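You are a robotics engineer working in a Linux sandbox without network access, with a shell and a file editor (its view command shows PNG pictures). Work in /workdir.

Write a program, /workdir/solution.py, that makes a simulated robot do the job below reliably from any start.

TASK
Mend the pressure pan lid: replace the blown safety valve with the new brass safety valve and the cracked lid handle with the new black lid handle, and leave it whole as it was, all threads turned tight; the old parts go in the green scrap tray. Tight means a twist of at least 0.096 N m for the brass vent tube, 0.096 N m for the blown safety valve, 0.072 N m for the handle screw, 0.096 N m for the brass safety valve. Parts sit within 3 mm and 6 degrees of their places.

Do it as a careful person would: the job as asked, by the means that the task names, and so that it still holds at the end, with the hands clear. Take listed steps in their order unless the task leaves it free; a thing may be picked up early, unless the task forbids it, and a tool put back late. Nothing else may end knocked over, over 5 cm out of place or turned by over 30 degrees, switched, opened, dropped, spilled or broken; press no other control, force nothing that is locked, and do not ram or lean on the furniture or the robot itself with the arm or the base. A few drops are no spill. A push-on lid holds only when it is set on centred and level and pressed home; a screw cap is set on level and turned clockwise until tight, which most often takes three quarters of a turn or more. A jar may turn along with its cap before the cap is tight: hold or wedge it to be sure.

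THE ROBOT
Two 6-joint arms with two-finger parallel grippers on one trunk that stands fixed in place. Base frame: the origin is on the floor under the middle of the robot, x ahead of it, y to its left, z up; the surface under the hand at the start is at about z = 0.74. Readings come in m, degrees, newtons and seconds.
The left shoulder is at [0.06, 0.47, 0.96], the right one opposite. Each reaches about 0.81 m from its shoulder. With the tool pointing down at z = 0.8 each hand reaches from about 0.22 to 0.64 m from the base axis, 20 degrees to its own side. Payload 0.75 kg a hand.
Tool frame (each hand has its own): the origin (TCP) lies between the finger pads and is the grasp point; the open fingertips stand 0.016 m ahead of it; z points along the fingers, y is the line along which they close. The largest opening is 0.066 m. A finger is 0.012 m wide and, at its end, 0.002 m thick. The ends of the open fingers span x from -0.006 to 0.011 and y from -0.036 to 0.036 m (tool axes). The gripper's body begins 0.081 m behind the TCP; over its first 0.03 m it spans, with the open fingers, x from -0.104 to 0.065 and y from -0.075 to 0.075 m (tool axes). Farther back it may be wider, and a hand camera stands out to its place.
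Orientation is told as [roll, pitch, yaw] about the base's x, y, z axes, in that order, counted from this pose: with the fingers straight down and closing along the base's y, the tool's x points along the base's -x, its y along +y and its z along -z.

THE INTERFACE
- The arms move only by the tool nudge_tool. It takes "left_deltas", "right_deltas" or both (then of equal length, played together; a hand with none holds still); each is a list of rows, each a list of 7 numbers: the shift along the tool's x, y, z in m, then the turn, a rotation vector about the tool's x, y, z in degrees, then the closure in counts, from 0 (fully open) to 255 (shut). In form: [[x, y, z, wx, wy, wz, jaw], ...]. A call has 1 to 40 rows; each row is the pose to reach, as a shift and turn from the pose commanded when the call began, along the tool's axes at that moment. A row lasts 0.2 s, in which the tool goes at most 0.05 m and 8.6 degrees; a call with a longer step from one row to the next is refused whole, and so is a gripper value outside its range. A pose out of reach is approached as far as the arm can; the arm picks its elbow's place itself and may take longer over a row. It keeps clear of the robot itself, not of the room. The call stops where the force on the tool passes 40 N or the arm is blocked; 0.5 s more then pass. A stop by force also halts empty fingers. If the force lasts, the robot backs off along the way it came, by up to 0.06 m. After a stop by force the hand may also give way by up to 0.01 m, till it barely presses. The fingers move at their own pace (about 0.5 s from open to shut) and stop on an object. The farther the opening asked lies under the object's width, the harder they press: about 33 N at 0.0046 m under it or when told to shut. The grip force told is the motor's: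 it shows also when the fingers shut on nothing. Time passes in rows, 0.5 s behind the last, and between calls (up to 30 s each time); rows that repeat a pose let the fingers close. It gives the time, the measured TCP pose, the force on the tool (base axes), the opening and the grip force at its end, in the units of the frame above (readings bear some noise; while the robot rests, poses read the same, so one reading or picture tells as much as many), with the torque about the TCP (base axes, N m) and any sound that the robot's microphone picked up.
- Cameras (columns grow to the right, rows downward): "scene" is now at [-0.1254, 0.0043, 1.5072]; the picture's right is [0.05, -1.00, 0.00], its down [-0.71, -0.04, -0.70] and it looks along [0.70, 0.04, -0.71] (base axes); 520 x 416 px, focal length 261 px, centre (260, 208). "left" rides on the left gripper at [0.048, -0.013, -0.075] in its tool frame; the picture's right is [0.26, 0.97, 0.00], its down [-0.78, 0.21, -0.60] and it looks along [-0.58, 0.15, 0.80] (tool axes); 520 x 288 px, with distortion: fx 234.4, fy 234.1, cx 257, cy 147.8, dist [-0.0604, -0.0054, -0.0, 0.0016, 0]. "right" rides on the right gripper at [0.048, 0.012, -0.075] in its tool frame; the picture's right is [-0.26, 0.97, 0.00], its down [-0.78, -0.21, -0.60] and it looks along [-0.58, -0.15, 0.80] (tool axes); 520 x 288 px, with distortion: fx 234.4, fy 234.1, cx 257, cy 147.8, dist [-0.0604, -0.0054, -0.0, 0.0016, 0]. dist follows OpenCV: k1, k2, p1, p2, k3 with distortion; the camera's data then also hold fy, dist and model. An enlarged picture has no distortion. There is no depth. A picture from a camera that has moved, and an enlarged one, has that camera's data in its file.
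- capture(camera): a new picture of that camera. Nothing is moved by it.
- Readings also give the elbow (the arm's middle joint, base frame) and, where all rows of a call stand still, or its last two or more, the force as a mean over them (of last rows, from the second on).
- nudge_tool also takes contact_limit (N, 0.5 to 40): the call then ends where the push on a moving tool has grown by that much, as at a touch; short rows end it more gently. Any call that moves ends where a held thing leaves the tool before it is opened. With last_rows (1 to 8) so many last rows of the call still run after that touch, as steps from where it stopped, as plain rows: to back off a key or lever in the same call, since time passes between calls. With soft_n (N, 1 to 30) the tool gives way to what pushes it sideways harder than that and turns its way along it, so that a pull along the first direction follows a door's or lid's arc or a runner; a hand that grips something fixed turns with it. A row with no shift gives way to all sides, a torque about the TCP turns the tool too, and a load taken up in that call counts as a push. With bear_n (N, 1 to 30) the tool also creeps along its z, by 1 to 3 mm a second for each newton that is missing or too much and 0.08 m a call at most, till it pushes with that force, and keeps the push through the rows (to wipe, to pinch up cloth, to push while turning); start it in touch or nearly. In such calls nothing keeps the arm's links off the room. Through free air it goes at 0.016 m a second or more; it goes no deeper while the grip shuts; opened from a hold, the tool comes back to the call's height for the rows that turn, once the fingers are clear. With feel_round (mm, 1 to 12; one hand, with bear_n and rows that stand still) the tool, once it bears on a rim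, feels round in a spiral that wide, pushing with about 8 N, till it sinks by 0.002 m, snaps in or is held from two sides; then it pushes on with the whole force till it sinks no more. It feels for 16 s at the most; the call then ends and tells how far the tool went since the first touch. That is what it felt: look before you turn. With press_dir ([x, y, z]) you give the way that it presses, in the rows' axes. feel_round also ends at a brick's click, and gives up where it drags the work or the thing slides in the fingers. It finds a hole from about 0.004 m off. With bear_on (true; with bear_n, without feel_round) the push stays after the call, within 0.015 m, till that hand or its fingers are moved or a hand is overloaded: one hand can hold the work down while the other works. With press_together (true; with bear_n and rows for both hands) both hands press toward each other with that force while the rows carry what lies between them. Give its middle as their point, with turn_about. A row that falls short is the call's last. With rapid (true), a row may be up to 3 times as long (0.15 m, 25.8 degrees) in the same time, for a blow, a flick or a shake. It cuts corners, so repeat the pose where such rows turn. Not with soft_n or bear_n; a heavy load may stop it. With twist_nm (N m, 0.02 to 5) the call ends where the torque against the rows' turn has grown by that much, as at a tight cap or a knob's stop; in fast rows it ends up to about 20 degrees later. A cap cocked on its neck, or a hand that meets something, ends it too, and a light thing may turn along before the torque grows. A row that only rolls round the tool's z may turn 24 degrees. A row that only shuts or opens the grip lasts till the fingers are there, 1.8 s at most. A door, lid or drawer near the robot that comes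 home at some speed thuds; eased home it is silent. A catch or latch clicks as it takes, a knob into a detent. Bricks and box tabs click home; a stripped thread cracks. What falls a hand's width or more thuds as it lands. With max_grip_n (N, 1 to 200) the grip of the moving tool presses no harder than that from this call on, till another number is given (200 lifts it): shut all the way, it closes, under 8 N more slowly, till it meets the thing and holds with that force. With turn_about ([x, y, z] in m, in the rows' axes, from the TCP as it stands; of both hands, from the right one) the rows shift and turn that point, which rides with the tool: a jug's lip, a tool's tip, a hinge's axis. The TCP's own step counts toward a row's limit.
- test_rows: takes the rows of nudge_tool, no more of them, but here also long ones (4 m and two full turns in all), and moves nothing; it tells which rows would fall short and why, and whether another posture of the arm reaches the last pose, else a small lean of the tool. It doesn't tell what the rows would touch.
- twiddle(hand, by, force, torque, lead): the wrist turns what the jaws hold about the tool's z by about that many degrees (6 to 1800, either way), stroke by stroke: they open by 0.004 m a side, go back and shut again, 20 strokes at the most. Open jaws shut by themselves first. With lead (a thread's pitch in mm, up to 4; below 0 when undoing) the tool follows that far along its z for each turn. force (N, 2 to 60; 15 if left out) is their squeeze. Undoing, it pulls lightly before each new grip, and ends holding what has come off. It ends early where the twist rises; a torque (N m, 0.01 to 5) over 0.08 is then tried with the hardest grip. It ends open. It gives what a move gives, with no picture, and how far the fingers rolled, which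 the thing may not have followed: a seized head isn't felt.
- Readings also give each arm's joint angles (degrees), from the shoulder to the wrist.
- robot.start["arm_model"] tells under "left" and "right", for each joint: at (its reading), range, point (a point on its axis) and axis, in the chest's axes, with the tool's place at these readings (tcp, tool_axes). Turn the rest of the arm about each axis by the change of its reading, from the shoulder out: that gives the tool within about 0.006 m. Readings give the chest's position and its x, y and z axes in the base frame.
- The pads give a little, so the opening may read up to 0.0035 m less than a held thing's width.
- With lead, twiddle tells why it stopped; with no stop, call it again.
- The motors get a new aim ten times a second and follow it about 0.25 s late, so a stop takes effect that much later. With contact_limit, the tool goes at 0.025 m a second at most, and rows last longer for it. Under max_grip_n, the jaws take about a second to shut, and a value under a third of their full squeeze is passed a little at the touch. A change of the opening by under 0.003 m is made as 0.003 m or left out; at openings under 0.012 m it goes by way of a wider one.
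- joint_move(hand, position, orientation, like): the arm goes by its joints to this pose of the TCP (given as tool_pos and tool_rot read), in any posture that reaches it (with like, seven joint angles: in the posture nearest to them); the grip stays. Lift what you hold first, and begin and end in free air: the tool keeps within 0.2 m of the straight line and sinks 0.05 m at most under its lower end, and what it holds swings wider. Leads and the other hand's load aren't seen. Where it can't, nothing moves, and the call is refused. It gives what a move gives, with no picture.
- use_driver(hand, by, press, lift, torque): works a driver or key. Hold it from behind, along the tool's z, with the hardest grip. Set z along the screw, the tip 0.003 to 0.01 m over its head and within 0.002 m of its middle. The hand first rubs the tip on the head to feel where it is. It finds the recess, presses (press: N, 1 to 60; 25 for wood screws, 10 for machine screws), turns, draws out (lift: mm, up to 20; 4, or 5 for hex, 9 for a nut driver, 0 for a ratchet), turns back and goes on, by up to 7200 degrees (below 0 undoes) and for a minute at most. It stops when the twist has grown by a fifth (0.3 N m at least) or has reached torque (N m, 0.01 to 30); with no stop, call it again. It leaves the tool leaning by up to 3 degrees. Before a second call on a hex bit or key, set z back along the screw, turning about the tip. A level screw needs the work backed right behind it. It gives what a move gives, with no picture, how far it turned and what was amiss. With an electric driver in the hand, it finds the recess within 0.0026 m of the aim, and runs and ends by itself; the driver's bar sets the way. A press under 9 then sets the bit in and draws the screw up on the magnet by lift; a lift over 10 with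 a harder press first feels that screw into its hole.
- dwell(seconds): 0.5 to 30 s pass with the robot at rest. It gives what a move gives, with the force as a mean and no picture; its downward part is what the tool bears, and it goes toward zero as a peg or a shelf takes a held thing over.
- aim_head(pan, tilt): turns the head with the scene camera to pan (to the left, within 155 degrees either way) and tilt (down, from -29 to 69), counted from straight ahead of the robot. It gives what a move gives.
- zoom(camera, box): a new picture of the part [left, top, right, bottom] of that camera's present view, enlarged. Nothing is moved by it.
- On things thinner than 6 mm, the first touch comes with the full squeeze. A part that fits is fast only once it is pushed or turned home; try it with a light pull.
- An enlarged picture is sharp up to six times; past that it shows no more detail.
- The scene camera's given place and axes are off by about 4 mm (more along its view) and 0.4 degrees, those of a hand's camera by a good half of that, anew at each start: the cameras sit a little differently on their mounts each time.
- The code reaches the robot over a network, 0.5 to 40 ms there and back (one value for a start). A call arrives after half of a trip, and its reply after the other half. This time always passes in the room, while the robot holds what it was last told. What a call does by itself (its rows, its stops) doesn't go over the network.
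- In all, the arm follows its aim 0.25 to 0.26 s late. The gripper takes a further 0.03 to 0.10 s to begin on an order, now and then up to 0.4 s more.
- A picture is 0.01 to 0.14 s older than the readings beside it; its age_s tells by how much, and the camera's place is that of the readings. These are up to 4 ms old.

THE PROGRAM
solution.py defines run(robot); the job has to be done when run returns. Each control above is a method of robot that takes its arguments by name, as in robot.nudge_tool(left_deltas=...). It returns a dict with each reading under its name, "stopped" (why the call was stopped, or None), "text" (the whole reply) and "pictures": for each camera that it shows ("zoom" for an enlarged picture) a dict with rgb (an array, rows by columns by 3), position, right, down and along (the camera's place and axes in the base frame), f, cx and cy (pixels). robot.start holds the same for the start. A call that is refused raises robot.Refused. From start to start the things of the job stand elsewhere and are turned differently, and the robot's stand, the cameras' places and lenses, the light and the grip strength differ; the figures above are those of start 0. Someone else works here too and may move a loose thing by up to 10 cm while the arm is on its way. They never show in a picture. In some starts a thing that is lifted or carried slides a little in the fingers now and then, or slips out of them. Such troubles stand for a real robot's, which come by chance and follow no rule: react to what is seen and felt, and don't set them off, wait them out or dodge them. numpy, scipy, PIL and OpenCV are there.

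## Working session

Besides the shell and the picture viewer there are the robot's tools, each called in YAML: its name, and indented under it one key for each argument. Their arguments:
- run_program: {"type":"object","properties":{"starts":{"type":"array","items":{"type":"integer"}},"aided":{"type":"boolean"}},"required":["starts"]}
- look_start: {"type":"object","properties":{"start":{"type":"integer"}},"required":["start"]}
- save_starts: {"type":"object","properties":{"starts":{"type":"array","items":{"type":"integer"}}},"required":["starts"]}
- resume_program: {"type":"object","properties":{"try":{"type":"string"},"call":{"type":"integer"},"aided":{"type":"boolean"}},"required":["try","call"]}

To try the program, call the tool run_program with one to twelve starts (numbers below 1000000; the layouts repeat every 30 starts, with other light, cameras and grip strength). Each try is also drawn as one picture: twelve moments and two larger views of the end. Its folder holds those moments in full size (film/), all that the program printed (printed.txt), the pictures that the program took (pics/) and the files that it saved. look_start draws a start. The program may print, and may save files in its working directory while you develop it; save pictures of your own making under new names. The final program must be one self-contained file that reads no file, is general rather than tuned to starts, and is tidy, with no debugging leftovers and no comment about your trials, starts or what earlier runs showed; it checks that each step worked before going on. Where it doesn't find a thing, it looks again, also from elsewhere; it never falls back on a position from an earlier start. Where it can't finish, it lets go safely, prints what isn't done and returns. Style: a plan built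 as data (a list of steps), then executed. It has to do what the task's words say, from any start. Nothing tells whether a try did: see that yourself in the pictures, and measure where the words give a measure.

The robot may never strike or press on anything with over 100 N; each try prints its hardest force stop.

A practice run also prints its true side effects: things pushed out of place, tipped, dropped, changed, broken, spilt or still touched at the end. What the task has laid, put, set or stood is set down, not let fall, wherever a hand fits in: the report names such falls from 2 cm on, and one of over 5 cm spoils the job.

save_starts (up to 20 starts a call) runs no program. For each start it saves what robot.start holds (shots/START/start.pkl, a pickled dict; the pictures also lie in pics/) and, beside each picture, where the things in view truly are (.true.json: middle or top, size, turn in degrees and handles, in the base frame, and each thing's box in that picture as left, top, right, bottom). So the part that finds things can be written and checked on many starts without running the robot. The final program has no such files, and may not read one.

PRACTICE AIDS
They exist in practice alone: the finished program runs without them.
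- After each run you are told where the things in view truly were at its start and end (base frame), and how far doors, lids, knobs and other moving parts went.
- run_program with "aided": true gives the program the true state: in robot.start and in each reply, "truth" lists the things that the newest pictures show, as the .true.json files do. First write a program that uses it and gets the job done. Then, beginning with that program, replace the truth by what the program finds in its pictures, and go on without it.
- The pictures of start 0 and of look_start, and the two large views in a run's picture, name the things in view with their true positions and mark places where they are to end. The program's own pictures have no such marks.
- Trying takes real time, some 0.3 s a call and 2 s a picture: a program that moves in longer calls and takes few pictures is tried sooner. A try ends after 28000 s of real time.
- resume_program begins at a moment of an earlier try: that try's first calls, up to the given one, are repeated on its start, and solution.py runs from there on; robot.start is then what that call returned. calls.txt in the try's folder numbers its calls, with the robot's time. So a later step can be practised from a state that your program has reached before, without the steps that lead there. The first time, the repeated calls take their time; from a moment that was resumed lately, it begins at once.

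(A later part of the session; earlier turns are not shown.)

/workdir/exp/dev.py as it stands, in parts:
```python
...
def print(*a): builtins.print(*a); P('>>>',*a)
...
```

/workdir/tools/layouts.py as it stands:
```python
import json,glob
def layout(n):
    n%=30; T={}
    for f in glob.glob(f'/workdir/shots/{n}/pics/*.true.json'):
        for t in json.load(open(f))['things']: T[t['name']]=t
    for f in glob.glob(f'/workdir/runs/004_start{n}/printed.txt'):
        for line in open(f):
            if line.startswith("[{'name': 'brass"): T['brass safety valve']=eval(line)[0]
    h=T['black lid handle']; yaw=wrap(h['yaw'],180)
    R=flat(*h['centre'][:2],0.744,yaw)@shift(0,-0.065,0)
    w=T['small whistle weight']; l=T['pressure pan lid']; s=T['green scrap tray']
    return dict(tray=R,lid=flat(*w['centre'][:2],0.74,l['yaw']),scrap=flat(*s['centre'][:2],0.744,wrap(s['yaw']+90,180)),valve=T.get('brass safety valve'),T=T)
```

```bash
cd /workdir && cat /tmp/w/ins.py; python3 /tmp/w/ins.py '[23][90]' 'inner screw|outer screw' | cut -c1-220 | head -120
```

```text
import re,glob,sys
for f in sorted(glob.glob('/workdir/runs/0%s*/log.txt'%sys.argv[1]),key=lambda s:(s.split('/')[3][:3],int(s.split('start')[1].split('/')[0]))):
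    L=open(f).read().split('\n'); i=0
    for i,l in enumerate(L):
        m=re.search(r'PUT left (%s) lid'%sys.argv[2],l)
        if not m: continue
        q=re.search(r'q \[(.*)\]',l).group(1).replace('.','').split()[-1]
        out=[]; rel=False; hand=''
        for x in L[i+1:i+400]:
            if 'PUT' in x or 'STEP' in x or '>>>' in x: out.append('!!'+x[6:50]); break
            if ' sink ' in x: out.append('s%s/%d'%(re.search(r'left (\S+)',x).group(1),float(x.split('F [')[1].strip(']').split()[-1])))
            elif 'plumb off' in x and not rel: out.append('p%s/%d'%(re.search(r'off (\S+)',x).group(1),float(x.split('F [')[1].strip(']').split()[-1])))
            elif 'bear 2' in x: rel=True
            elif 'refit' in x and not rel: hand=re.search(r'on left \[(.*?)\]',x).group(1).split() if 'on left' in x else hand
            elif 'refit' in x and rel:
                g=re.search(r'on lid \[(.*?)\] y\S+ (t\d+)(?: TRUE \d+ \d+ (\d+) y\S+ (t\d+))?',x); out.append('=> %s %s T%s %s'%(' '.join(g.group(1).split()),g.group(2),g.group(3),g.group(4)) if g else x); break
        print(f.split('/')[3].replace('start',''),l.split()[0],m.group(1)[:5],'q',q,','.join(hand),' '.join(out)[-150:])
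029_3 #1030 outer q 146 3.6,0.2,12.2 s0.2/1 p1.9/6 s1.3/1 => -2.8 1.4 -0. t0 T801 t0
029_3 #1087 outer q 146 4.,0.,15.5 s0.2/2 p2.4/6 s3.6/6 => -2.6 1.6 -0. t0 T802 t3
029_3 #1145 outer q 148 6.9,-0.1,9.9  p5.7/-5 s3.1/7 p-0.5/-4 s2.8/7 p-1.9/-4 s2.7/3 p-1.9/-4 s3.0/4 p-0.0/-4 s3.4/6 p0.6/-3 s3.1/8 p-1.2/-3 !!>>> Setback in 'stand the outer screw in its
029_5 #1197 outer q 133 4.9,0.,12. s-0.7/1 p2.3/6 s3.2/2 => -0.6 -0.7 0. t0 T801 t0
029_5 #1242 inner q -47 2.2,0.1,11.7 s1.2/2 p2.2/2 s1.2/5 => -0.7 0.2 0. t0 T801 t0
029_7 #1243 outer q 109 5.4,0.1,12. -0.6/-2 s5.5/7 p2.1/-3 s5.2/5 p-0.2/-4 s4.9/8 p-0.3/-2 s3.0/5 p-2.7/-5 s5.0/8 p-0.9/-4 s3.2/5 p-2.0/-4 s1.4/2 p1.0/3 s1.9/4 => -1.9 -3. -0. t0 T801 t0
029_7 #1425 inner q 108 2.7,0.,11. p-0.4/-3 s4.0/7 p-0.4/-3 s4.0/7 p-1.9/-3 s2.5/5 p-1.4/-4 s4.6/3 p-0.0/-5 s4.4/8 p-1.8/-4 s4.4/4 p1.0/-3 !!>>> Setback in 'stand the inner screw in its
029_7 #1599 inner q 107 2.8,0.,10.9 s0.3/2 p2.5/6 s3.3/3 => -2. -0.1 -0. t0 T801 t0
029_9 #1172 outer q 123 5.8,0.3,13.7 s-0.3/2 p1.2/4 s2.2/4 => -0.9 -7.3 -0. t0 T801 t0
029_9 #1221 inner q 120 3.9,0.2,12.5 s4.1/8 p-0.3/-3 s4.4/6 p0.1/-2 s-0.2/1 p2.9/4 s1.5/3 => -0.5 -4.6 -0. t0 T801 t0
029_10 #948 outer q 115 5.,0.,13. s2.1/2 p-0.7/-4 s0.7/2 p3.3/7 s4.3/3 => 109.5 -1.3 57.1 t0 T790 t0
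029_10 #1015 inner q -61 1.4,-0.,12.5 s4.3/5 p1.6/-2 s-0.6/2 p2.3/7 s3.4/2 => -0.8 -1.4 0. t0 T801 t0
030_8 #1097 inner q -19 3.6,-0.,12.2 s4.0/9 p-1.9/-4 s-0.2/2 p1.2/4 s0.9/2 => 86.1 -0.1 57.2 t0 T790 t0
030_8 #1158 outer q -25 4.5,0.,12.9 s4.3/7 p-2.1/-3 s1.1/2 p2.6/4 s1.0/2 => 110.2 -0.2 57. t0 T790 t0
030_16 #980 inner q -76 3.6,-0.,11.5 p-0.4/-3 s4.4/8 p-1.9/-4 s2.3/4 p-1.9/-4 s2.8/6 p-3.7/-4 s4.6/7 p-0.8/-4 s4.6/8 p0.2/-2 s4.5/8 p-1.1/-4 !!>>> Setback in 'stand the inner screw in its
030_32 #890 inner q -74 3.1,0.1,12.4 s4.2/7 p-2.1/-4 s4.5/6 p-1.6/-4 s-0.6/1 p2.3/5 s3.6/4 => 85.8 -0.7 57.3 t0 T790 t0
030_32 #962 outer q 109 6.3,0.2,12.6 s4.1/7 p-2.2/-3 s4.0/6 p-1.2/-2 s0.1/2 p2.2/2 s0.8/6 => 109.7 -0.2 57. t1 T790 t0
030_33 #874 inner q 144 1.8,0.1,12.2 s1.4/1 p2.1/4 s3.2/3 => 85.3 1.4 56.9 t2 T792 t8
030_33 #931 outer q 145 4.7,0.1,12.6 s-0.0/1 p2.5/7 s3.6/1 => 107.3 0.8 56.9 t2 T790 t9
030_34 #1092 inner q 116 4.2,0.,12. s-3.0/1 p2.2/5 s1.0/0 => 85.8 0.2 57. t1 T790 t0
030_34 #1136 outer q 115 3.8,0.1,13. s-0.0/0 p2.6/6 s3.6/4 => 110.2 -3.3 56.8 t0 T790 t17
030_34 #1191 outer q 108 4.6,-0.,12.4 p-2.0/-3 s4.7/6 p-1.9/-2 s3.7/4 p-1.1/-3 s6.3/8 p-0.7/-3 s5.7/4 p0.9/-3 s5.2/8 p-1.1/-5 s5.3/6 p-0.1/-2 !!>>> Setback in 'stand the outer screw in its
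030_37 #962 inner q -57 2.3,0.,12.1 .0/-2 s5.0/10 p-1.7/-3 s4.4/7 p-0.7/-2 s4.3/10 p-2.3/-3 s4.4/6 p-2.1/-4 s4.7/8 p-1.6/-2 s4.7/6 p-1.7/-4 !!>>> Setback in 'stand the inner screw in its
030_37 #1173 inner q -57 2.7,-0.,12.4 s4.4/6 p0.1/-4 s1.5/2 p1.9/2 s0.7/5 => 85.9 -0.2 57.1 t0 T790 t0
030_37 #1241 outer q 125 5.9,0.1,12.2 s0.2/1 p2.4/8 s1.6/1 => 109.9 0.3 57. t0 T790 t0
```

```bash
cd /workdir && python3 /tmp/w/ins.py '[23][90]' 'new valve|new handle' | cut -c1-220 | head -120; ls runs | tail -30
```

```text
029_2 #689 new v q 65 1.1,0.4,16. s-0.7/2 s-0.7/2 => 45.9 -0.1 40.2 t1 T782 t0
029_2 #836 new h q -70 115.4,-0.,53.7 s-0.9/1 p-0.1/1 s-0.4/2 => 0.3 0.6 -0.9 t0 T769 t0
029_3 #801 new v q 135 6.5,-0.3,11.3 s1.0/3 s0.9/3 => 46.5 -0.8 41. t0 T782 t0
029_3 #928 new h q -29 115.5,-1.1,54.7 s-2.0/0 p-0.6/-4 s0.3/2 => -1.8 -0.9 0.5 t1 T769 t0
029_4 #721 new v q 60 0.2,0.,16.5  p-0.7/-6 s2.9/4 p-1.4/-5 s5.3/5 p3.2/-3 s5.1/5 p-0.3/-4 s4.6/5 p-0.9/-5 s6.4/9 p1.8/-3 s6.2/7 p-1.0/-5 !!>> Setback in 'stand the new valve in its ho
029_4 #957 new v q 65 0.2,0.,16.5 4.9/6 p-1.0/-4 s3.8/4 p-0.1/-5 s4.0/3 p1.7/-5 s5.8/6 p-0.6/-4 s7.3/9 p1.3/4 s7.8/7 p1.2/2 s7.3/8 p0.8/2 !!>>> Setback in 'stand the new valve in its h
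029_4 #1193 new v q -61 1.4,-0.,14.7 s3.3/5 p-2.5/-4 s0.3/2 s0.3/2 => 46. 0.1 40.1 t1 T782 t0
029_4 #1335 new h q -75 123.1,-1.,17.2 s-0.0/0 p-0.5/3 s0.4/3 => -1.2 -0.1 0.1 t0 TNone None
029_5 #743 new v q 10 3.6,0.3,16.3 s0.9/1 s-0.1/2 => 45.9 -0. 40.6 t0 T782 t0
029_5 #873 new h q -44 114.8,-0.9,53.2 s-0.2/1 p0.9/3 s-0.8/2 => -0.6 1.6 -1.9 t0 T769 t0
029_7 #840 new v q -48  !!>> Setback in 'stand the new valve in its ho
029_7 #888 new v q -58 3.2,-0.,14.5 s3.6/6 p-2.8/-4 s0.2/3 s0.2/3 => 46.1 0.1 40.6 t0 T782 t0
029_7 #1023 new h q -67 114.,0.5,55. s3.5/9 p-3.1/-4 s0.1/2 p0.8/1 s1.3/5 => -0. -1.1 -0.9 t0 TNone None
029_9 #748 new v q 130 9.5,-0.1,14.7 3/6 p-1.2/-6 s2.3/7 p-2.7/-5 s2.4/4 p-0.1/-6 s2.7/4 p-2.4/-5 s2.8/7 p-3.2/-5 s2.5/7 p-1.9/-6 s2.4/3 p1.3/-6 s0.2/3 s0.2/3 => 46.4 -0.3 40.8 t1 T782 t0
029_9 #1005 new h q -53 119.1,-0.7,48.3 s0.8/1 p0.3/1 s0.5/2 => 0.4 -1.4 -1.9 t0 T769 t0
029_10 #680 new v q -26 0.9,0.3,14.1 s-1.1/1 s-1.1/1 => 41.5 -3.9 41. t2 T785 t0
029_10 #727 new v q 88 2.4,0.2,13.5 s-0.5/6 s-0.5/6 => 45.8 -0.1 40.2 t1 T782 t0
029_10 #849 new h q -56 116.8,0.1,53.8 s-0.6/2 p-0.6/1 s0.1/3 => 0.3 -1.4 -1.1 t0 T769 t0
029_16 #761 new v q -40 2.5,0.1,14.5 s-1.0/1 s-1.0/1 => 46.1 0.1 40.5 t0 T782 t0
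030_8 #818 new v q -48 -2.,0.1,14.5 s2.4/5 p-2.1/-4 s3.3/7 p-2.9/-5 s1.8/2 p-2.2/-5 s3.4/5 p-2.0/-4 s2.4/3 p-1.3/-5 s0.1/3 s-0.1/3 => 46. 0.1 40.1 t1 T782 t0
030_8 #1003 new h q -19 117.2,-0.8,54.5 s-1.0/0 p-1.4/0 s-0.4/0 => -1.1 0.1 -0.9 t0 T769 t0
030_16 #758 new v q -42 1.,0.1,14.1 s0.3/4 s0.1/4 => 46. 0. 40.5 t0 T782 t0
030_16 #877 new h q -71 116.6,-1.6,53.2 s-1.4/1 p-0.0/-4 s0.3/1 => -0.2 -0.9 -0.5 t0 T769 t0
030_31 #739 new v q 136 2.2,0.1,16. s3.2/7 p-2.8/-4 s1.2/2 s0.1/1 => 45.9 -0. 40.4 t0 T782 t0
030_31 #861 new h q -70 115.1,-2.1,55. s2.7/8 p-3.6/-4 s-0.4/1 p-0.0/3 s0.7/5 => 1.4 1.3 -0.5 t0 T769 t0
030_32 #653 new v q 67 -0.,0.3,15.9 s0.1/4 s-0.1/4 => 45.8 -0. 40.1 t0 T782 t0
030_32 #776 new h q -70 114.7,0.6,53.2 s3.1/6 p-3.3/-4 s-0.8/2 p0.3/6 s1.4/4 => 0.5 2.5 0.3 t0 T769 t0
030_33 #660 new v q -49 -1.7,0.2,15.2 s0.2/3 s0.0/3 => 46. 0. 40.4 t1 T782 t0
030_33 #776 new h q -31 119.1,-1.8,53.2 s-0.7/1 p-2.3/2 s-1.3/2 => -1.4 0.3 -0.4 t1 T769 t0
030_34 #697 new v q 71 2.2,0.1,14.6  p1.1/-5 s3.9/5 p-2.9/-5 s2.8/4 p-0.1/-5 s3.5/6 p-0.2/-5 s6.4/9 p-0.5/-4 s2.3/4 p1.5/-5 s3.6/5 p-1.9/-5 !!>> Setback in 'stand the new valve in its ho
030_34 #863 new v q 88 0.5,0.1,14.2 s0.7/6 s0.5/6 => 45.8 0. 40.2 t0 T782 t0
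030_34 #992 new h q -65 121.,-0.2,38.9 s-0.5/2 p0.7/2 s1.6/3 => -0.4 -1.3 0.4 t0 TNone None
030_37 #686 new v q 89  !!>> Setback in 'stand the new valve in its ho
030_37 #744 new v q -28 4.1,0.1,16.1 s0.5/3 s0.3/5 => 46. 0. 40.4 t0 T782 t0
030_37 #865 new h q -54 114.5,-0.1,55. s-0.9/1 p-0.1/1 s0.4/3 => 0. -0.9 -0.6 t0 TNone None
030_41 #728 new v q -39 3.6,0.,16.5 s3.1/6 p-1.8/-3 s0.1/8 s-0.1/8 => 46. 0.1 40.4 t0 T782 t0
030_41 #898 new h q -64  !!>> Setback in 'put the new handle on': the n
030_42 #656 new v q 81 4.1,0.3,16.1 s0.3/5 s0.1/5 => 45.7 -0. 40.3 t0 T782 t0
030_42 #773 new h q -66 113.1,-1.5,53.2 s3.7/7 p-2.9/-4 s1.2/3 p1.0/3 s1.3/4 => -0.1 -1.1 -0.3 t0 T769 t0
030_48 #660 new v q 57 -0.6,0.7,13.8 s7.4/13 p0.8/5 s9.3/13 p2.5/6 s16.4/20 p9.8/15 s10.5/11 p4.4/6 s23.9/19 p17.1/24 s34.3/32 !!>> Setback in 'stand the new valve in its ho
030_48 #953 new v q -72 0.1,0.1,15.7 s1.1/3 s0.8/2 => 45.9 0.1 40.2 t1 T782 t0
028_start4
028_start5
028_start7
028_start8
028_start9
029_start0
029_start1
029_start10
029_start11
029_start16
029_start2
029_start3
029_start4
029_start5
029_start7
029_start8
029_start9
030_start16
030_start30
030_start31
030_start32
030_start33
030_start34
030_start37
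030_start41
030_start42
030_start47
030_start48
030_start8
031_start0
```

```bash
cd /tmp/w && cat ev.py; echo ------; cat ev2.py; echo ------; cat ev3.py; echo -----; cat h3.py; ls -t | head -20
```

```text
import sys,re; sys.path.insert(0,'/workdir/tools')
from rp import *
QUIET[0]=True
D=pickle.load(open('/tmp/w/ds0.pkl','rb'))+pickle.load(open('/tmp/w/ds1.pkl','rb'))
def inner(model):
    c=np.vstack([p.points for p in model]); g=np.random.default_rng(0).uniform(c.min(0),c.max(0),(6000,3))
    return g[np.min([p.depth(g) for p in model if p.blocks],0)<0][:150]
INNER_={k:inner(k.model) for k in (SCREWS,VALVES,GUARDS,HANDLES)}
rows=[]; RS={}
for d in D:
    if d['run'] not in RS: RS={d['run']:Run(d['run'])}
    R=RS[d['run']]; job=R.job; restore(job,R.looks[d['k']]['state'],True)
    if d['m']: job.link.now=R.call(d['m'])['reply']; [a.read() for a in job.arms]
    arm=getattr(job,R.pics[d['n']]['cam']); v=View(R.picture(d['n']),arm.place@arm.mount); t=job.things[d['thing']]; t.lost=True; kind=t.kind
    others=job.hiders(arm,d['point'],t); solids=job.solids(t,job.things['screwdriver'])
    for score,count,place,tilt in d['res']:
        pts=carry(place,np.vstack([p.points for p in kind.model])); mid=(pts.min(0)+pts.max(0))/2
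        best=min(d['truth'],key=lambda x:np.linalg.norm(np.array(x['centre'])-mid),default=None)
        dist=np.linalg.norm(np.array(best['centre'])-mid) if best else 1
        dt=abs(best['tilt']-angle_between(place[:3,2],UP)) if best else 180
        o=Outline(v,kind.model,place,others); w=Outline(v,kind.model,place)
        if len(o.points)<4: continue
        px,al,ac=o.in_picture(place); line=px[:,None]+ac[:,None]*np.arange(-10,11)[:,None]
        col=tone_of(sum(v.read(v.smooth,line+s*al[:,None]) for s in (-3,-1.5,0,1.5,3))/5)
        st=np.sqrt(((col[:,2:]-col[:,:-2])**2).mean(2))
        p3=carry(place,INNER_[kind]); p2=v.project(p3); ok=v.inside(p2,1)
        for m,p,mg in others: ok&=~hidden(v.eye,p3,[(m,p)],0)
        c=v.read(v.smooth,p2[None])[0]
        rows.append(dict(run=d['run'],n=d['n'],thing=d['thing'],tag=d['tag'],score=score,count=count,tilt=tilt,dist=dist,dt=dt,st=st,w=o.weights,shown=ok.mean(),c=c[ok],gap=clearance(solids,carry(place,kind.points),0.03),place=place,px=v.scale(mid)/1e3,k=d['k'],m=d['m']))
pickle.dump(rows,open('/tmp/w/ev.pkl','wb')); print(len(rows))
------
import pickle,numpy as np
rows=pickle.load(open('/tmp/w/ev.pkl','rb'))
def ev(r,a=2.0,b=0.012,q=0.5):
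    st=r['st']; peak=st[:,8:11].max(1); fl=np.quantile(st,q,axis=1)
    return (np.clip((peak-b)/(fl+0.004)/a-0.5,0,1)*r['w']).sum()/r['w'].sum()
TINT={'guard':((-0.5,0.5),(-0.1,0.3),(33,300)),'screw':((-0.5,0.45),(-0.1,0.3),(25,300)),'new valve':((0.4,1.6),(0.15,0.7),(25,300)),'blown valve':((-0.3,0.6),(-0.1,0.35),(0,70)),'new handle':((-0.6,0.35),(-0.1,0.3),(0,70)),'cracked handle':((-0.1,0.5),(-0.1,0.2),(30,140))}
def colour(r):
    if len(r['c'])<3: return 0
    L=np.log(r['c']+8); f=np.c_[L[:,0]-L[:,2],L[:,1]-(L[:,0]+L[:,2])/2,r['c'].mean(1)]; T=np.array(TINT['screw' if 'screw' in r['thing'] else r['thing']])
    return ((f>T[:,0])&(f<T[:,1])).all(1).mean()
for r in rows: r['ev']=ev(r); r['col']=colour(r); r['kind']='screw' if 'screw' in r['thing'] else r['thing']
if __name__=='__main__':
  for kind in sorted({r['kind'] for r in rows}):
    G={}
    for r in rows:
        if r['kind']==kind: G.setdefault((r['run'],r['n']),[]).append(r)
    print('==',kind,len(G))
    f=lambda r:r['ev']*min(1,r['col']/0.5)*min(1,r['shown']/0.6)
    out=[]
    for key,g in G.items():
        r=max(g,key=f); o=max(g,key=lambda r:r['score']); out.append((f(r),'%s %s#%d old %.2f%s new %.2f | sc %.2f ev %.2f col %.2f shown %.2f gap %.0f d %.0f dt %.0f px %.1f'%('TRUE ' if r['dist']<0.022 else 'false',key[0].replace('start',''),key[1],o['score'],'T' if o['dist']<0.022 else 'f',f(r),r['score'],r['ev'],r['col'],r['shown'],r['gap']*1e3,min(r['dist']*1e3,99),r['dt'],r['px'])))
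    out.sort(reverse=True); nf=0
    for s,l in out:
        nf+=l.startswith('false')
        if nf<7 or l.startswith('TRUE'): print(l)
------
import sys; sys.path.insert(0,'/workdir/tools'); sys.path.insert(0,'/tmp/w')
from rp import *
import ev2
QUIET[0]=True
f=lambda r:r['ev']*min(1,r['col']/0.5)*min(1,r['shown']/0.6)
ims=[]
for a in sys.argv[1:]:
    run,n=a.split('#'); run=run.replace('_','_start'); r=max((r for r in ev2.rows if r['run']==run and r['n']==int(n)),key=f)
    R=Run(run); job=R.job; restore(job,R.looks[r['k']]['state'],True)
    if r['m']: job.link.now=R.call(r['m'])['reply']; [x.read() for x in job.arms]
    arm=getattr(job,R.pics[r['n']]['cam']); v=View(R.picture(r['n']),arm.place@arm.mount); t=job.things[r['thing']]
    im=overlay(v,[(t.kind.model,r['place'])],[],1.0); cv2.putText(im,a,(5,20),0,0.6,(0,255,255),2); ims.append(im)
save('v1',ims,3)
-----
"""Replay all recorded identify calls with their recorded pictures."""
import sys; sys.path.insert(0,'/workdir/tools')
from rp import *
QUIET[0]=True
for name in sys.argv[1:]:
    R=Run(name); J=R.job; log=open(f'/workdir/runs/{name}/log.txt').read().split('\n'); lines=[x for x in log if ' identify ' in x]
    for l,line in zip([l for l in R.looks if l['f']=='identify'],lines):
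        end=int(line.split()[0][1:]); restore(J,l['state'],True); thing=J.things[l['thing']]
        sights=[x for x in R.looks if x['f']=='sight' and l['n']<x['n']<=end]; used={i for x in sights for i,_ in x['views']}
        pics=[k for k in sorted(R.pics) if l['n']<k<=end and k not in used]
        def travel(arm,tool,opening=None):
            if not pics: raise KeyError
            k=pics[0]; prev=[x for x in sights if x['n']<k]
            if prev and 'after' in prev[-1]: restore(J,prev[-1]['after'],True)
            m=k
            while 'left_tool_pos' not in R.call(m)['reply']: m-=1
            J.link.now=R.call(m)['reply']; arm.read(); arm.learnt_at=arm.joints
        J.travel=travel; J.sight=lambda *a,**k:True; J.visit=lambda *a:None
        for arm in J.arms: arm.views=lambda point,*sp,arm=arm:[View(R.picture(pics.pop(0)),arm.place@arm.mount)] if sp!=(0.2,) else None
        scores=[]; _m=max
        def mx(*a,**k):
            o=_m(*a,**k)
            if isinstance(o,Trial): scores.append((round(o.score,2),o.tilt,round(angle_between(o.place[:3,2],UP))))
            return o
        import rp; rp.max=mx; t=time.time()
        try: ok=J.identify(thing,l['point'])
        except KeyError: ok='more'
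        del rp.max
        print(name,end,thing.name,'was',' True ' in line,'now',ok,scores,*((carry(thing.place,thing.kind.middle)*1e3,) if ok is True else ()),line[line.find('TRUE'):] if 'TRUE' in line else '','%.0fs'%(time.time()-t))
ev3.py
ev2.py
ev.pkl
ev.py
ds1.pkl
o2
ds0.pkl
o1
ds.py
col.pkl
col.py
pv2.py
sb.py
ins2.py
t42.py
c48.py
cm5.py
seqs.pkl
cm4.py
series.pkl
```

```bash
cd /workdir && cat tools/mock.py tools/mockdev.py; cat /tmp/w/ds.py 2>/dev/null
```

```text
"""Kinematic mock: runs the plan with perception stubbed out. usage: mock.py layouts..."""
import glob,pickle,time,sys
for f in sorted(glob.glob('/workdir/src/*.py')): exec(compile(open(f).read(),f,'exec'))
exec(open('/workdir/tools/layouts.py').read())
np.set_printoptions(precision=2,suppress=True,linewidth=200)
class Robot:
    class Refused(Exception): pass
    def __init__(s,n):
        s.start=pickle.load(open(f'/workdir/shots/{n}/start.pkl','rb')); s.now={k:v for k,v in s.start.items() if k!='pictures'}; s.t=0; s.calls=0; s.pics=0
    def nudge_tool(s,**k):
        side='left' if 'left_deltas' in k else 'right'; a=getattr(JOB,side); rows=np.array(k[side+'_deltas'])
        assert 1<=len(rows)<=40,len(rows)
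        prev=np.eye(4); base=a.chain.forward(a.aim); q=a.aim
        for r in rows:
            T=pose(r[:3],turn(r[3:6])); d,ang=gap(prev,T); w=turn_of(prev[:3,:3].T@T[:3,:3]); prev=T
            if d>0.05 or (ang>8.6 and not(ang<=24 and np.linalg.norm(w[:2])<0.05 and d<1e-4)): raise RuntimeError(('step too long',d,ang,w))
            c=a.chain.solve(base@T,q); q=c
            j=a.joints if 'j' not in dir() else j
            j=np.clip(j,c-LEAD_UP,c+LEAD_DOWN)
        T=a.chain.forward(j); s.t+=0.2*len(rows)+0.5; s.calls+=1
        s.now[side+'_tool_pos']=T[:3,3]; s.now[side+'_tool_rot']=Rotation.from_matrix(T[:3,:3]@DOWNWARD).as_euler('xyz',degrees=True)
        s.now[side+'_joint angles']=np.insert(j,2,0)
        lead=(c-j)[:3]; wr=a.chain.walk(j)[1][4]
        s.now[side+'_wrist_force']=np.linalg.lstsq(-np.degrees(a.chain.slopes(j,wr)[:3,:3]).T,lead/SOFTNESS[:3]/(1 if a.touching else 2),rcond=None)[0]
        jaw=rows[-1][6]; s.now[side+'_opening']=np.interp(-jaw,[-255,-210,-200,-150,-80,0],[0,11.8,14,26.9,45.1,66.1])*MM
        if jaw==255: s.now[side+'_opening']=WIDTH[side]
        s.now['stopped']='twist' if 'twist_nm' in k else None
        return dict(s.now)
WIDTH={}
def views(s,point,*spans): JOB.link.robot.pics+=len(spans); return [None]*len(spans)
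Arm.views=views; Arm.calibrate=lambda s:None
def sight(s,arm,views,base,point,without=None): arm.learnt_at=arm.joints; base.viewer=arm; return True
def refit(s,arm,views,thing,slacks): thing.viewer=arm; thing.seen=True; return True
Bench.sight=sight; Bench.refit=refit
Job.lid_follows=lambda *a:False
SIGN=[1]
def slots(*a): return None
def turn_between(a,b): return 0 if SIGN[0]>0 else -36
_mw=Job.wrench
def wr(s,part,sign,needed): SIGN[0]=sign; return _mw(s,part,sign,needed)
Job.wrench=wr
def locate(s,b):
    s.park(s.left); s.park(s.right)
    l=LAY[{'lid':'lid','repair tray':'tray','scrap tray':'scrap'}[b.name]].copy(); l[2,3]=0.74; b.seat=l
def map_table(s):
    x=s.tray.place[0,3]; s.edges=np.array([[-1,0,x-0.23],[0,1,-s.tray.place[1,3]-0.22],[1,0,-x-0.2]])
def search(s,t):
    v=LAY['valve'] or dict(centre=(0.45,0.57,0.749),yaw=0,tilt=0)
    R=turn((0,0,v['yaw']))@turn((v['tilt'],0,0)); t.seat=pose(np.array(v['centre'])-R@(0,0,0.0025)+(0,0,0.0005),R); t.lost=False
Job.locate=locate; Job.map_table=map_table; Job.search=search
_seize=Hands.seize
def lean(T): return round(angle_between(T[:3,2],-UP))
def seize(s,arm,thing,c):
    WIDTH[arm.side]=c.grip.width-0.0013; T=thing.place@c.grip.tool
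    if V: print('   take',arm.side,thing.name,'cost %.1f'%c.cost,'lean',lean(T),'open',round(c.opening*1e3),'tip',carry(c.grip.tool,TIP)*1e3,'q',arm.posture(T).round())
    _seize(s,arm,thing,c)
Hands.seize=seize
_put=Hands.put
def put(s,arm,thing,spot,c):
    T=spot.place(c.seat)@inv(thing.seat)
    if V: print('   put',arm.side,thing.name,spot.holder and spot.holder.name,c.seat[:3,3]*1e3,round(yaw_of(c.seat)),'cost %.1f'%c.cost,'lean',lean(T),'open',round(c.opening*1e3),'q',arm.posture(T).round())
    else: print(' ',thing.name.split()[0]+thing.name.split()[-1][0],'%.0f/%d'%(c.cost,lean(T)),end='')
    _put(s,arm,thing,spot,c)
Hands.put=put
_eng=Job.engage
def eng(s,part,sign): WIDTH['left']=0.017 if part.kind is VALVES else 0.0077; return _eng(s,part,sign)
Job.engage=eng
V='-v' in sys.argv
for n in [int(a) for a in sys.argv[1:] if a[0]!='-']:
    LAY=layout(n); r=Robot(n); JOB=Job(r); t0=time.time(); print(n,end=' ')
    for st in PLAN:
        t=time.time(); L=JOB.lid.seat
        left=execute(JOB,[st])
        if st.skill is Job.pull_in: print('drag',((JOB.lid.seat-L)[:2,3]*1e3).round(),round(yaw_of(JOB.lid.seat)-yaw_of(L)),end=' ')
        if V: print(st.text,'sim',round(r.t),'calls',r.calls,'pics',r.pics,'cpu %.1f'%(time.time()-t))
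        if left: print('FAILED',st.text); break
    print(' sim',round(r.t),'cpu',round(time.time()-t0))
"""The mock with the dev wrappers on top, through run(), to catch crashes in dev code."""
import os,sys; os.makedirs('/tmp/md',exist_ok=True); os.chdir('/tmp/md')
src=open('/workdir/tools/mock.py').read().split("_seize=Hands.seize")[0]; exec(src)
class FV: id=0; camera=np.eye(4)
Arm.views=lambda s,point,*spans:[FV()]*len(spans)
_mz=Hands.seize
def seize(s,arm,thing,c): WIDTH[arm.side]=c.grip.width-0.0013; _mz(s,arm,thing,c)
Hands.seize=seize
_me=Job.engage
def eng(s,part,sign): WIDTH['left']=0.017 if part.kind is VALVES else 0.0077; return _me(s,part,sign)
Job.engage=eng
for f in ('dev','watch','opt'): exec(compile(open(f'/workdir/exp/{f}.py').read(),f,'exec'))
LAST[0]=(1,1,0)
_ji=Job.__init__
class Hold(list):
    def __getattr__(s,k): return getattr(s[0],k)
JOB=Hold([None])
n=int(sys.argv[1]); LAY=layout(n); run(Robot(n))
import os; os.environ['OMP_NUM_THREADS']='1'; os.environ['OPENBLAS_NUM_THREADS']='1'
import sys,re; sys.path.insert(0,'/workdir/tools')
from rp import *
cv2.setNumThreads(1)
QUIET[0]=True
rng=np.random.default_rng(int(sys.argv[1])); out=[]
def stage1(job,arm,views,thing,point):
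    kind=thing.kind; grain=np.clip(kind.size/40,0.5*MM,3*MM); others=job.hiders(arm,point,thing); res=[]
    for postures,tilt in ((kind.rests,2.5),(kind.leans,9.0)):
        fans=[[pose(point-carry(p,kind.middle))@p for p in kind.turned([one])] for one in postures]
        starts=[p for fan in fans for _,p in seek(views[0],kind.model,fan,0.024,kind.middle,others,grain)]
        fs=[fit(views,kind.model,p,doubts(6*MM,(tilt,tilt,8),p[:3,:3].T),kind.middle,others) for p in starts]
        res+=[(f.score,f.count,f.place,tilt) for f in sorted(fs,key=score_of)[-6:]]
    return res
runs=sorted(glob.glob('/workdir/runs/030_*')+glob.glob('/workdir/runs/029_*'))[int(sys.argv[1])::2]
for run in runs:
    name=run.split('/')[-1]
    try: R=Run(name)
    except Exception: continue
    job=R.job; todo=[]
    for k,l in enumerate(R.looks):
        if l['f']=='identify':
            nxt=[n for n in sorted(R.pics) if n>l['n']][:6]; kind=job.things[l['thing']].kind
            for n in nxt:
                p=R.pics[n]
                if p['cam'] in('left','right'):
                    span=p['cy']*0+288/p['f']*np.linalg.norm(np.array(p['position'])-l['point'])
                    if abs(span-kind.size-0.05)<0.02 or kind.size>0.1: todo.append((k,n,l['thing'],l['point'],'id')); break
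    if len(todo)>14: todo=[todo[i] for i in sorted(set(list(range(6))+list(rng.choice(len(todo),8))))]
    ls=[(k,l) for k,l in enumerate(R.looks) if l['f']=='refit' and l.get('score',0)>0.6 and len(l['views'])>1]
    for i in rng.choice(len(ls),5):
        k,l=ls[i]; n=min((i for i,_ in l['views']),key=lambda i:R.pics[i]['f']); todo.append((k,n,str(rng.choice(['guard','guard','inner screw','new valve'])),None,'rnd'))
    for k,n,tn,point,tag in todo:
        l=R.looks[k]
        try: restore(job,l['state'],True)
        except Exception: continue
        m=max(i for i in range(n-4,n) if 'left_tool_pos' in R.call(i)['reply']) if any('left_tool_pos' in R.call(i)['reply'] for i in range(n-4,n)) else None
        if m: job.link.now=R.call(m)['reply']; [a.read() for a in job.arms]
        arm=getattr(job,R.pics[n]['cam']); v=View(R.picture(n),arm.place@arm.mount); t=job.things[tn]
        if point is None:
            g=v.at_height(np.array([260,144])+rng.uniform(-1,1,2)*[150,60],TABLE+0.005+t.kind.size/6); point=job.landing(v.eye,g)
        t.lost=True
        try: res=stage1(job,arm,[v],t,point)
        except Exception as e: print('err',name,n,e); continue
        tr=[x for x in R.call(n)['reply'].get('truth') or [] if x['name']==TRUE_NAME[tn] and 'centre' in x]
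        out.append(dict(run=name,k=k,n=n,m=m,thing=tn,point=point,tag=tag,res=res,truth=tr))
    print(name,len(out),flush=True)
pickle.dump(out,open('/tmp/w/ds%s.pkl'%sys.argv[1],'wb'))
```

```bash
cd /workdir && cat > solution.py <<'E'
import time
def run(robot):
    a=time.time()
    for k in range(12):
        robot.dwell(seconds=5)
        robot.capture(camera="left")
    print("real", round(a), round(time.time()))
E
```

```text
(no output)
```

run_program:
  starts: [0]
  aided: true

```text
start 0: the program ran to its end; ended at 66 s after 24 calls; force stops 0; side effects: none; picture: runs/032_start0/film.png
truly, at the start (base frame, m): pressure pan lid middle [0.438, 0.129, 0.76], turned -87.0 degrees; black lid handle middle [0.442, 0.469, 0.773], turned -2.0 degrees; steel hand guard middle [0.442, 0.041, 0.801], turned -87.0 degrees; small whistle weight middle [0.437, 0.14, 0.802], turned -87.0 degrees; handle screw middle [0.441, 0.055, 0.785], turned -87.0 degrees; cracked lid handle middle [0.444, -0.003, 0.769], turned -87.0 degrees; scrap tray top [0.463, -0.25, 0.744], turned -79.0 degrees; green scrap tray middle [0.463, -0.25, 0.755], turned -79.0 degrees; cross screwdriver middle [0.437, 0.343, 0.759], turned -2.0 degrees; repair tray middle [0.44, 0.405, 0.76], turned -92.0 degrees
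truly, at the end (base frame, m): pressure pan lid middle [0.438, 0.129, 0.76], turned -87.0 degrees; black lid handle middle [0.442, 0.469, 0.773], turned -2.0 degrees; steel hand guard middle [0.442, 0.041, 0.801], turned -87.0 degrees; small whistle weight middle [0.437, 0.14, 0.802], turned -87.0 degrees; handle screw middle [0.441, 0.055, 0.785], turned -87.0 degrees; cracked lid handle middle [0.444, -0.003, 0.769], turned -87.0 degrees; scrap tray top [0.463, -0.25, 0.744], turned -79.0 degrees; green scrap tray middle [0.463, -0.25, 0.755], turned -79.0 degrees; cross screwdriver middle [0.437, 0.343, 0.759], turned -2.0 degrees; repair tray middle [0.44, 0.405, 0.76], turned -92.0 degrees
real 1798450707 1798450755
```

run_program:
  starts: [1]
  aided: true

```text
start 1: the program ran to its end; ended at 66 s after 24 calls; force stops 0; side effects: none; picture: runs/033_start1/film.png
truly, at the start (base frame, m): pressure pan lid middle [0.484, 0.082, 0.76], turned -119.0 degrees; black lid handle middle [0.471, 0.443, 0.773], turned 7.0 degrees; steel hand guard middle [0.441, 0.005, 0.801], turned -119.0 degrees; small whistle weight middle [0.489, 0.092, 0.802], turned -119.0 degrees; cracked lid handle middle [0.419, -0.034, 0.769], turned -119.0 degrees; scrap tray top [0.469, -0.243, 0.744], turned -87.0 degrees; green scrap tray middle [0.469, -0.243, 0.755], turned -87.0 degrees; cross screwdriver middle [0.486, 0.317, 0.759], turned 7.0 degrees
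truly, at the end (base frame, m): pressure pan lid middle [0.484, 0.082, 0.76], turned -119.0 degrees; black lid handle middle [0.471, 0.443, 0.773], turned 7.0 degrees; steel hand guard middle [0.441, 0.005, 0.801], turned -119.0 degrees; small whistle weight middle [0.489, 0.092, 0.802], turned -119.0 degrees; cracked lid handle middle [0.419, -0.034, 0.769], turned -119.0 degrees; scrap tray top [0.469, -0.243, 0.744], turned -87.0 degrees; green scrap tray middle [0.469, -0.243, 0.755], turned -87.0 degrees; cross screwdriver middle [0.486, 0.317, 0.759], turned 7.0 degrees
real 1798450780 1798450829
```

```bash
cd /workdir && for r in runs/030_*; do echo "== $r"; grep -h '>>>' $r/log.txt | cut -c1-170; done; grep -n -B12 "out of the" runs/030_start31/log.txt | cut -c1-200 | head -40
```

```text
== runs/030_start16
#1077 >>> Setback in 'stand the inner screw in its hole': the inner screw does not go into its place
#1204 >>> Setback in 'stand the inner screw in its hole': the inner screw is not where it was
#1262 >>> Setback in 'stand the inner screw in its hole': the fingers missed the inner screw
#1265 >>> Setback in 'stand the inner screw in its hole': no hand finds a way to take the inner screw there
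#1271 >>> Setback in 'stand the inner screw in its hole': no hand finds a way to take the inner screw there
#1277 >>> Setback in 'stand the inner screw in its hole': no hand finds a way to take the inner screw there
#1282 >>> left: ['stand the inner screw in its hole'] real 3655
== runs/030_start30
#620 >>> Setback in 'stand the outer screw in the rack': no hand finds a way to take the outer screw there
#755 >>> Setback in 'stand the outer screw in the rack': no hand finds a way to take the outer screw there
#762 >>> Setback in 'stand the outer screw in the rack': no hand finds a way to take the outer screw there
#769 >>> Setback in 'stand the outer screw in the rack': no hand finds a way to take the outer screw there
#776 >>> Setback in 'stand the outer screw in the rack': no hand finds a way to take the outer screw there
#783 >>> Setback in 'stand the outer screw in the rack': no hand finds a way to take the outer screw there
#789 >>> left: ['stand the outer screw in the rack'] real 2686
== runs/030_start31
#362 >>> Setback in 'stand the inner screw in the rack': a place is out of the left arm's reach
#488 >>> Setback in 'lay the guard in the repair tray': the left arm stopped: stopped in row 8 (left hand): the held thing left the tool; the commanded pose is now the me
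#909 >>> Setback in 'put the guard on': no hand finds a way to take the guard there
#915 >>> Setback in 'put the guard on': no hand finds a way to take the guard there
#939 >>> Setback in 'put the guard on': the fingers missed the guard
#942 >>> Setback in 'put the guard on': no hand finds a way to take the guard there
#967 >>> Setback in 'put the guard on': the fingers missed the guard
#990 >>> Setback in 'put the guard on': the fingers missed the guard
#995 >>> left: ['put the guard on'] real 3025
== runs/030_start32
#465 >>> Setback in 'lay the guard in the repair tray': the guard has slipped out of the fingers
#1559 >>> left: [] real 4978
== runs/030_start33
#984 >>> Setback in 'screw the outer screw in': the lid is not where it was
#1100 >>> Setback in 'screw the outer screw in': the fingers do not get round the outer screw
#1107 >>> Setback in 'screw the outer screw in': the lid is not where it was
#1137 >>> Setback in 'screw the outer screw in': the lid is not where it was
#1168 >>> Setback in 'screw the outer screw in': the lid is not where it was
#1201 >>> Setback in 'screw the outer screw in': the lid is not where it was
#1207 >>> left: ['screw the outer screw in'] real 3410
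== runs/030_start34
#819 >>> Setback in 'stand the new valve in its hole': the new valve does not go into its place
#1167 >>> Setback in 'stand the outer screw in its hole': the outer screw does not stand in its hole
#1301 >>> Setback in 'stand the outer screw in its hole': the outer screw does not go into its place
#1441 >>> Setback in 'stand the outer screw in its hole': the outer screw is not where it was
#1470 >>> Setback in 'stand the outer screw in its hole': no hand finds a way to take the outer screw there
#1476 >>> Setback in 'stand the outer screw in its hole': no hand finds a way to take the outer screw there
#1482 >>> Setback in 'stand the outer screw in its hole': no hand finds a way to take the outer screw there
#1487 >>> left: ['stand the outer screw in its hole'] real 4022
== runs/030_start37
#690 >>> Setback in 'stand the new valve in its hole': the new valve has slipped out of the fingers
#1065 >>> Setback in 'stand the inner screw in its hole': the inner screw does not go into its place
#2231 >>> left: [] real 7016
== runs/030_start41
#489 >>> Setback in 'lay the guard in the repair tray': the left arm stopped: stopped in row 11 (left hand): the held thing left the tool; the commanded pose is now the m
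#903 >>> Setback in 'put the new handle on': the new handle has slipped out of the fingers
#1056 >>> Setback in 'put the new handle on': the new handle is nowhere to be seen
#1183 >>> Setback in 'put the new handle on': the new handle is nowhere to be seen
#1310 >>> Setback in 'put the new handle on': the new handle is nowhere to be seen
#1424 >>> Setback in 'put the new handle on': the new handle is nowhere to be seen
#1540 >>> Setback in 'put the new handle on': the new handle is nowhere to be seen
#1541 >>> left: ['put the new handle on'] real 4568
== runs/030_start42
#879 >>> Setback in 'put the guard on': the guard is not where it was
#915 >>> Setback in 'put the guard on': the fingers missed the guard
#939 >>> Setback in 'put the guard on': the fingers missed the guard
#960 >>> Setback in 'put the guard on': the fingers missed the guard
#985 >>> Setback in 'put the guard on': the fingers missed the guard
#1011 >>> Setback in 'put the guard on': the fingers missed the guard
#1017 >>> left: ['put the guard on'] real 2893
== runs/030_start47
#707 >>> Setback in 'stand the new valve in its hole': the fingers missed the new valve
#750 >>> Setback in 'stand the new valve in its hole': the fingers missed the new valve
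#794 >>> Setback in 'stand the new valve in its hole': the fingers missed the new valve
#835 >>> Setback in 'stand the new valve in its hole': the fingers missed the new valve
#876 >>> Setback in 'stand the new valve in its hole': the fingers missed the new valve
#919 >>> Setback in 'stand the new valve in its hole': the fingers missed the new valve
#925 >>> left: ['stand the new valve in its hole'] real 2403
== runs/030_start48
#842 >>> Setback in 'stand the new valve in its hole': the left arm stopped: stopped in row 10 (left hand): the force on the tool passed its limit at 42 N (the readings a
#1039 >>> Setback in 'screw the new valve in': the lid is not where it was
#1083 >>> Setback in 'tighten the new valve': the lid is not where it was
#1098 >>> Setback in 'tighten the new valve': a place is out of the left arm's reach
#1098 >>> Setback in 'tighten the new valve': a place is out of the left arm's reach
#1098 >>> Setback in 'tighten the new valve': a place is out of the left arm's reach
#1098 >>> Setback in 'tighten the new valve': a place is out of the left arm's reach
#1098 >>> Setback in 'tighten the new valve': a place is out of the left arm's reach
#1098 >>> left: ['tighten the new valve'] real 3115
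== runs/030_start8
#737 >>> Setback in 'stand the new valve in its hole': the new valve is not where it was
#1865 >>> left: [] real 6100
290-#345     settle 3 [ 0.6 -0.4  0.2  0.1  0.3 -0.1]
291-#347   sight l lid 0.88 n906 w0 [-0.2  0.1 -0.1 -0.  -0.  -0.1] offs [ 1.8  0.4 -0.3 -6.7  0.   0.8] at 437 154 y-119.4 TRUE 428 140 760 y-119 t0 1.1s
292-#347   refit l inner screw 0.85 n225 w0 moved [-0.  -0.1  0.2 -0.2  0.2 -0.1] on lid [85.9 -0.5 57.3] y101 t0 TRUE 392 74 790 y-123 t0
293-#347     line_up 0 [  0.6  -0.2 -12.2   0.3   0.5  -0.2]
294-#348     plumb off 1.6 F [-2.2  2.3  1.5]
295-#355     line_up 7 [-1.4  1.9 -3.   0.9  0.9  0.2]
296-#357     sink 2 left 1.1 xyz [394.   76.  796.1] F [ 0.7 -1.2  2.8]
297-#358     grip l 0.0 7.8 32.8
298-#359     plumb off -3.2 F [ 2.1 -3.6 -4.5]
299-#360   follows False [0.76, 0.76]
300-#361     plumb off -0.7 F [ 6.5 -8.  -2.9]
301-#362   refit l inner screw 0.93 n158 w0 moved [-0.2  0.1 -0.6 -0.9 -0.5 -0. ] on left [ 3.2 -0.  13.9] y89 t1 TRUE 391 76 813 y-124 t1
302:#362 >>> Setback in 'stand the inner screw in the rack': a place is out of the left arm's reach
```

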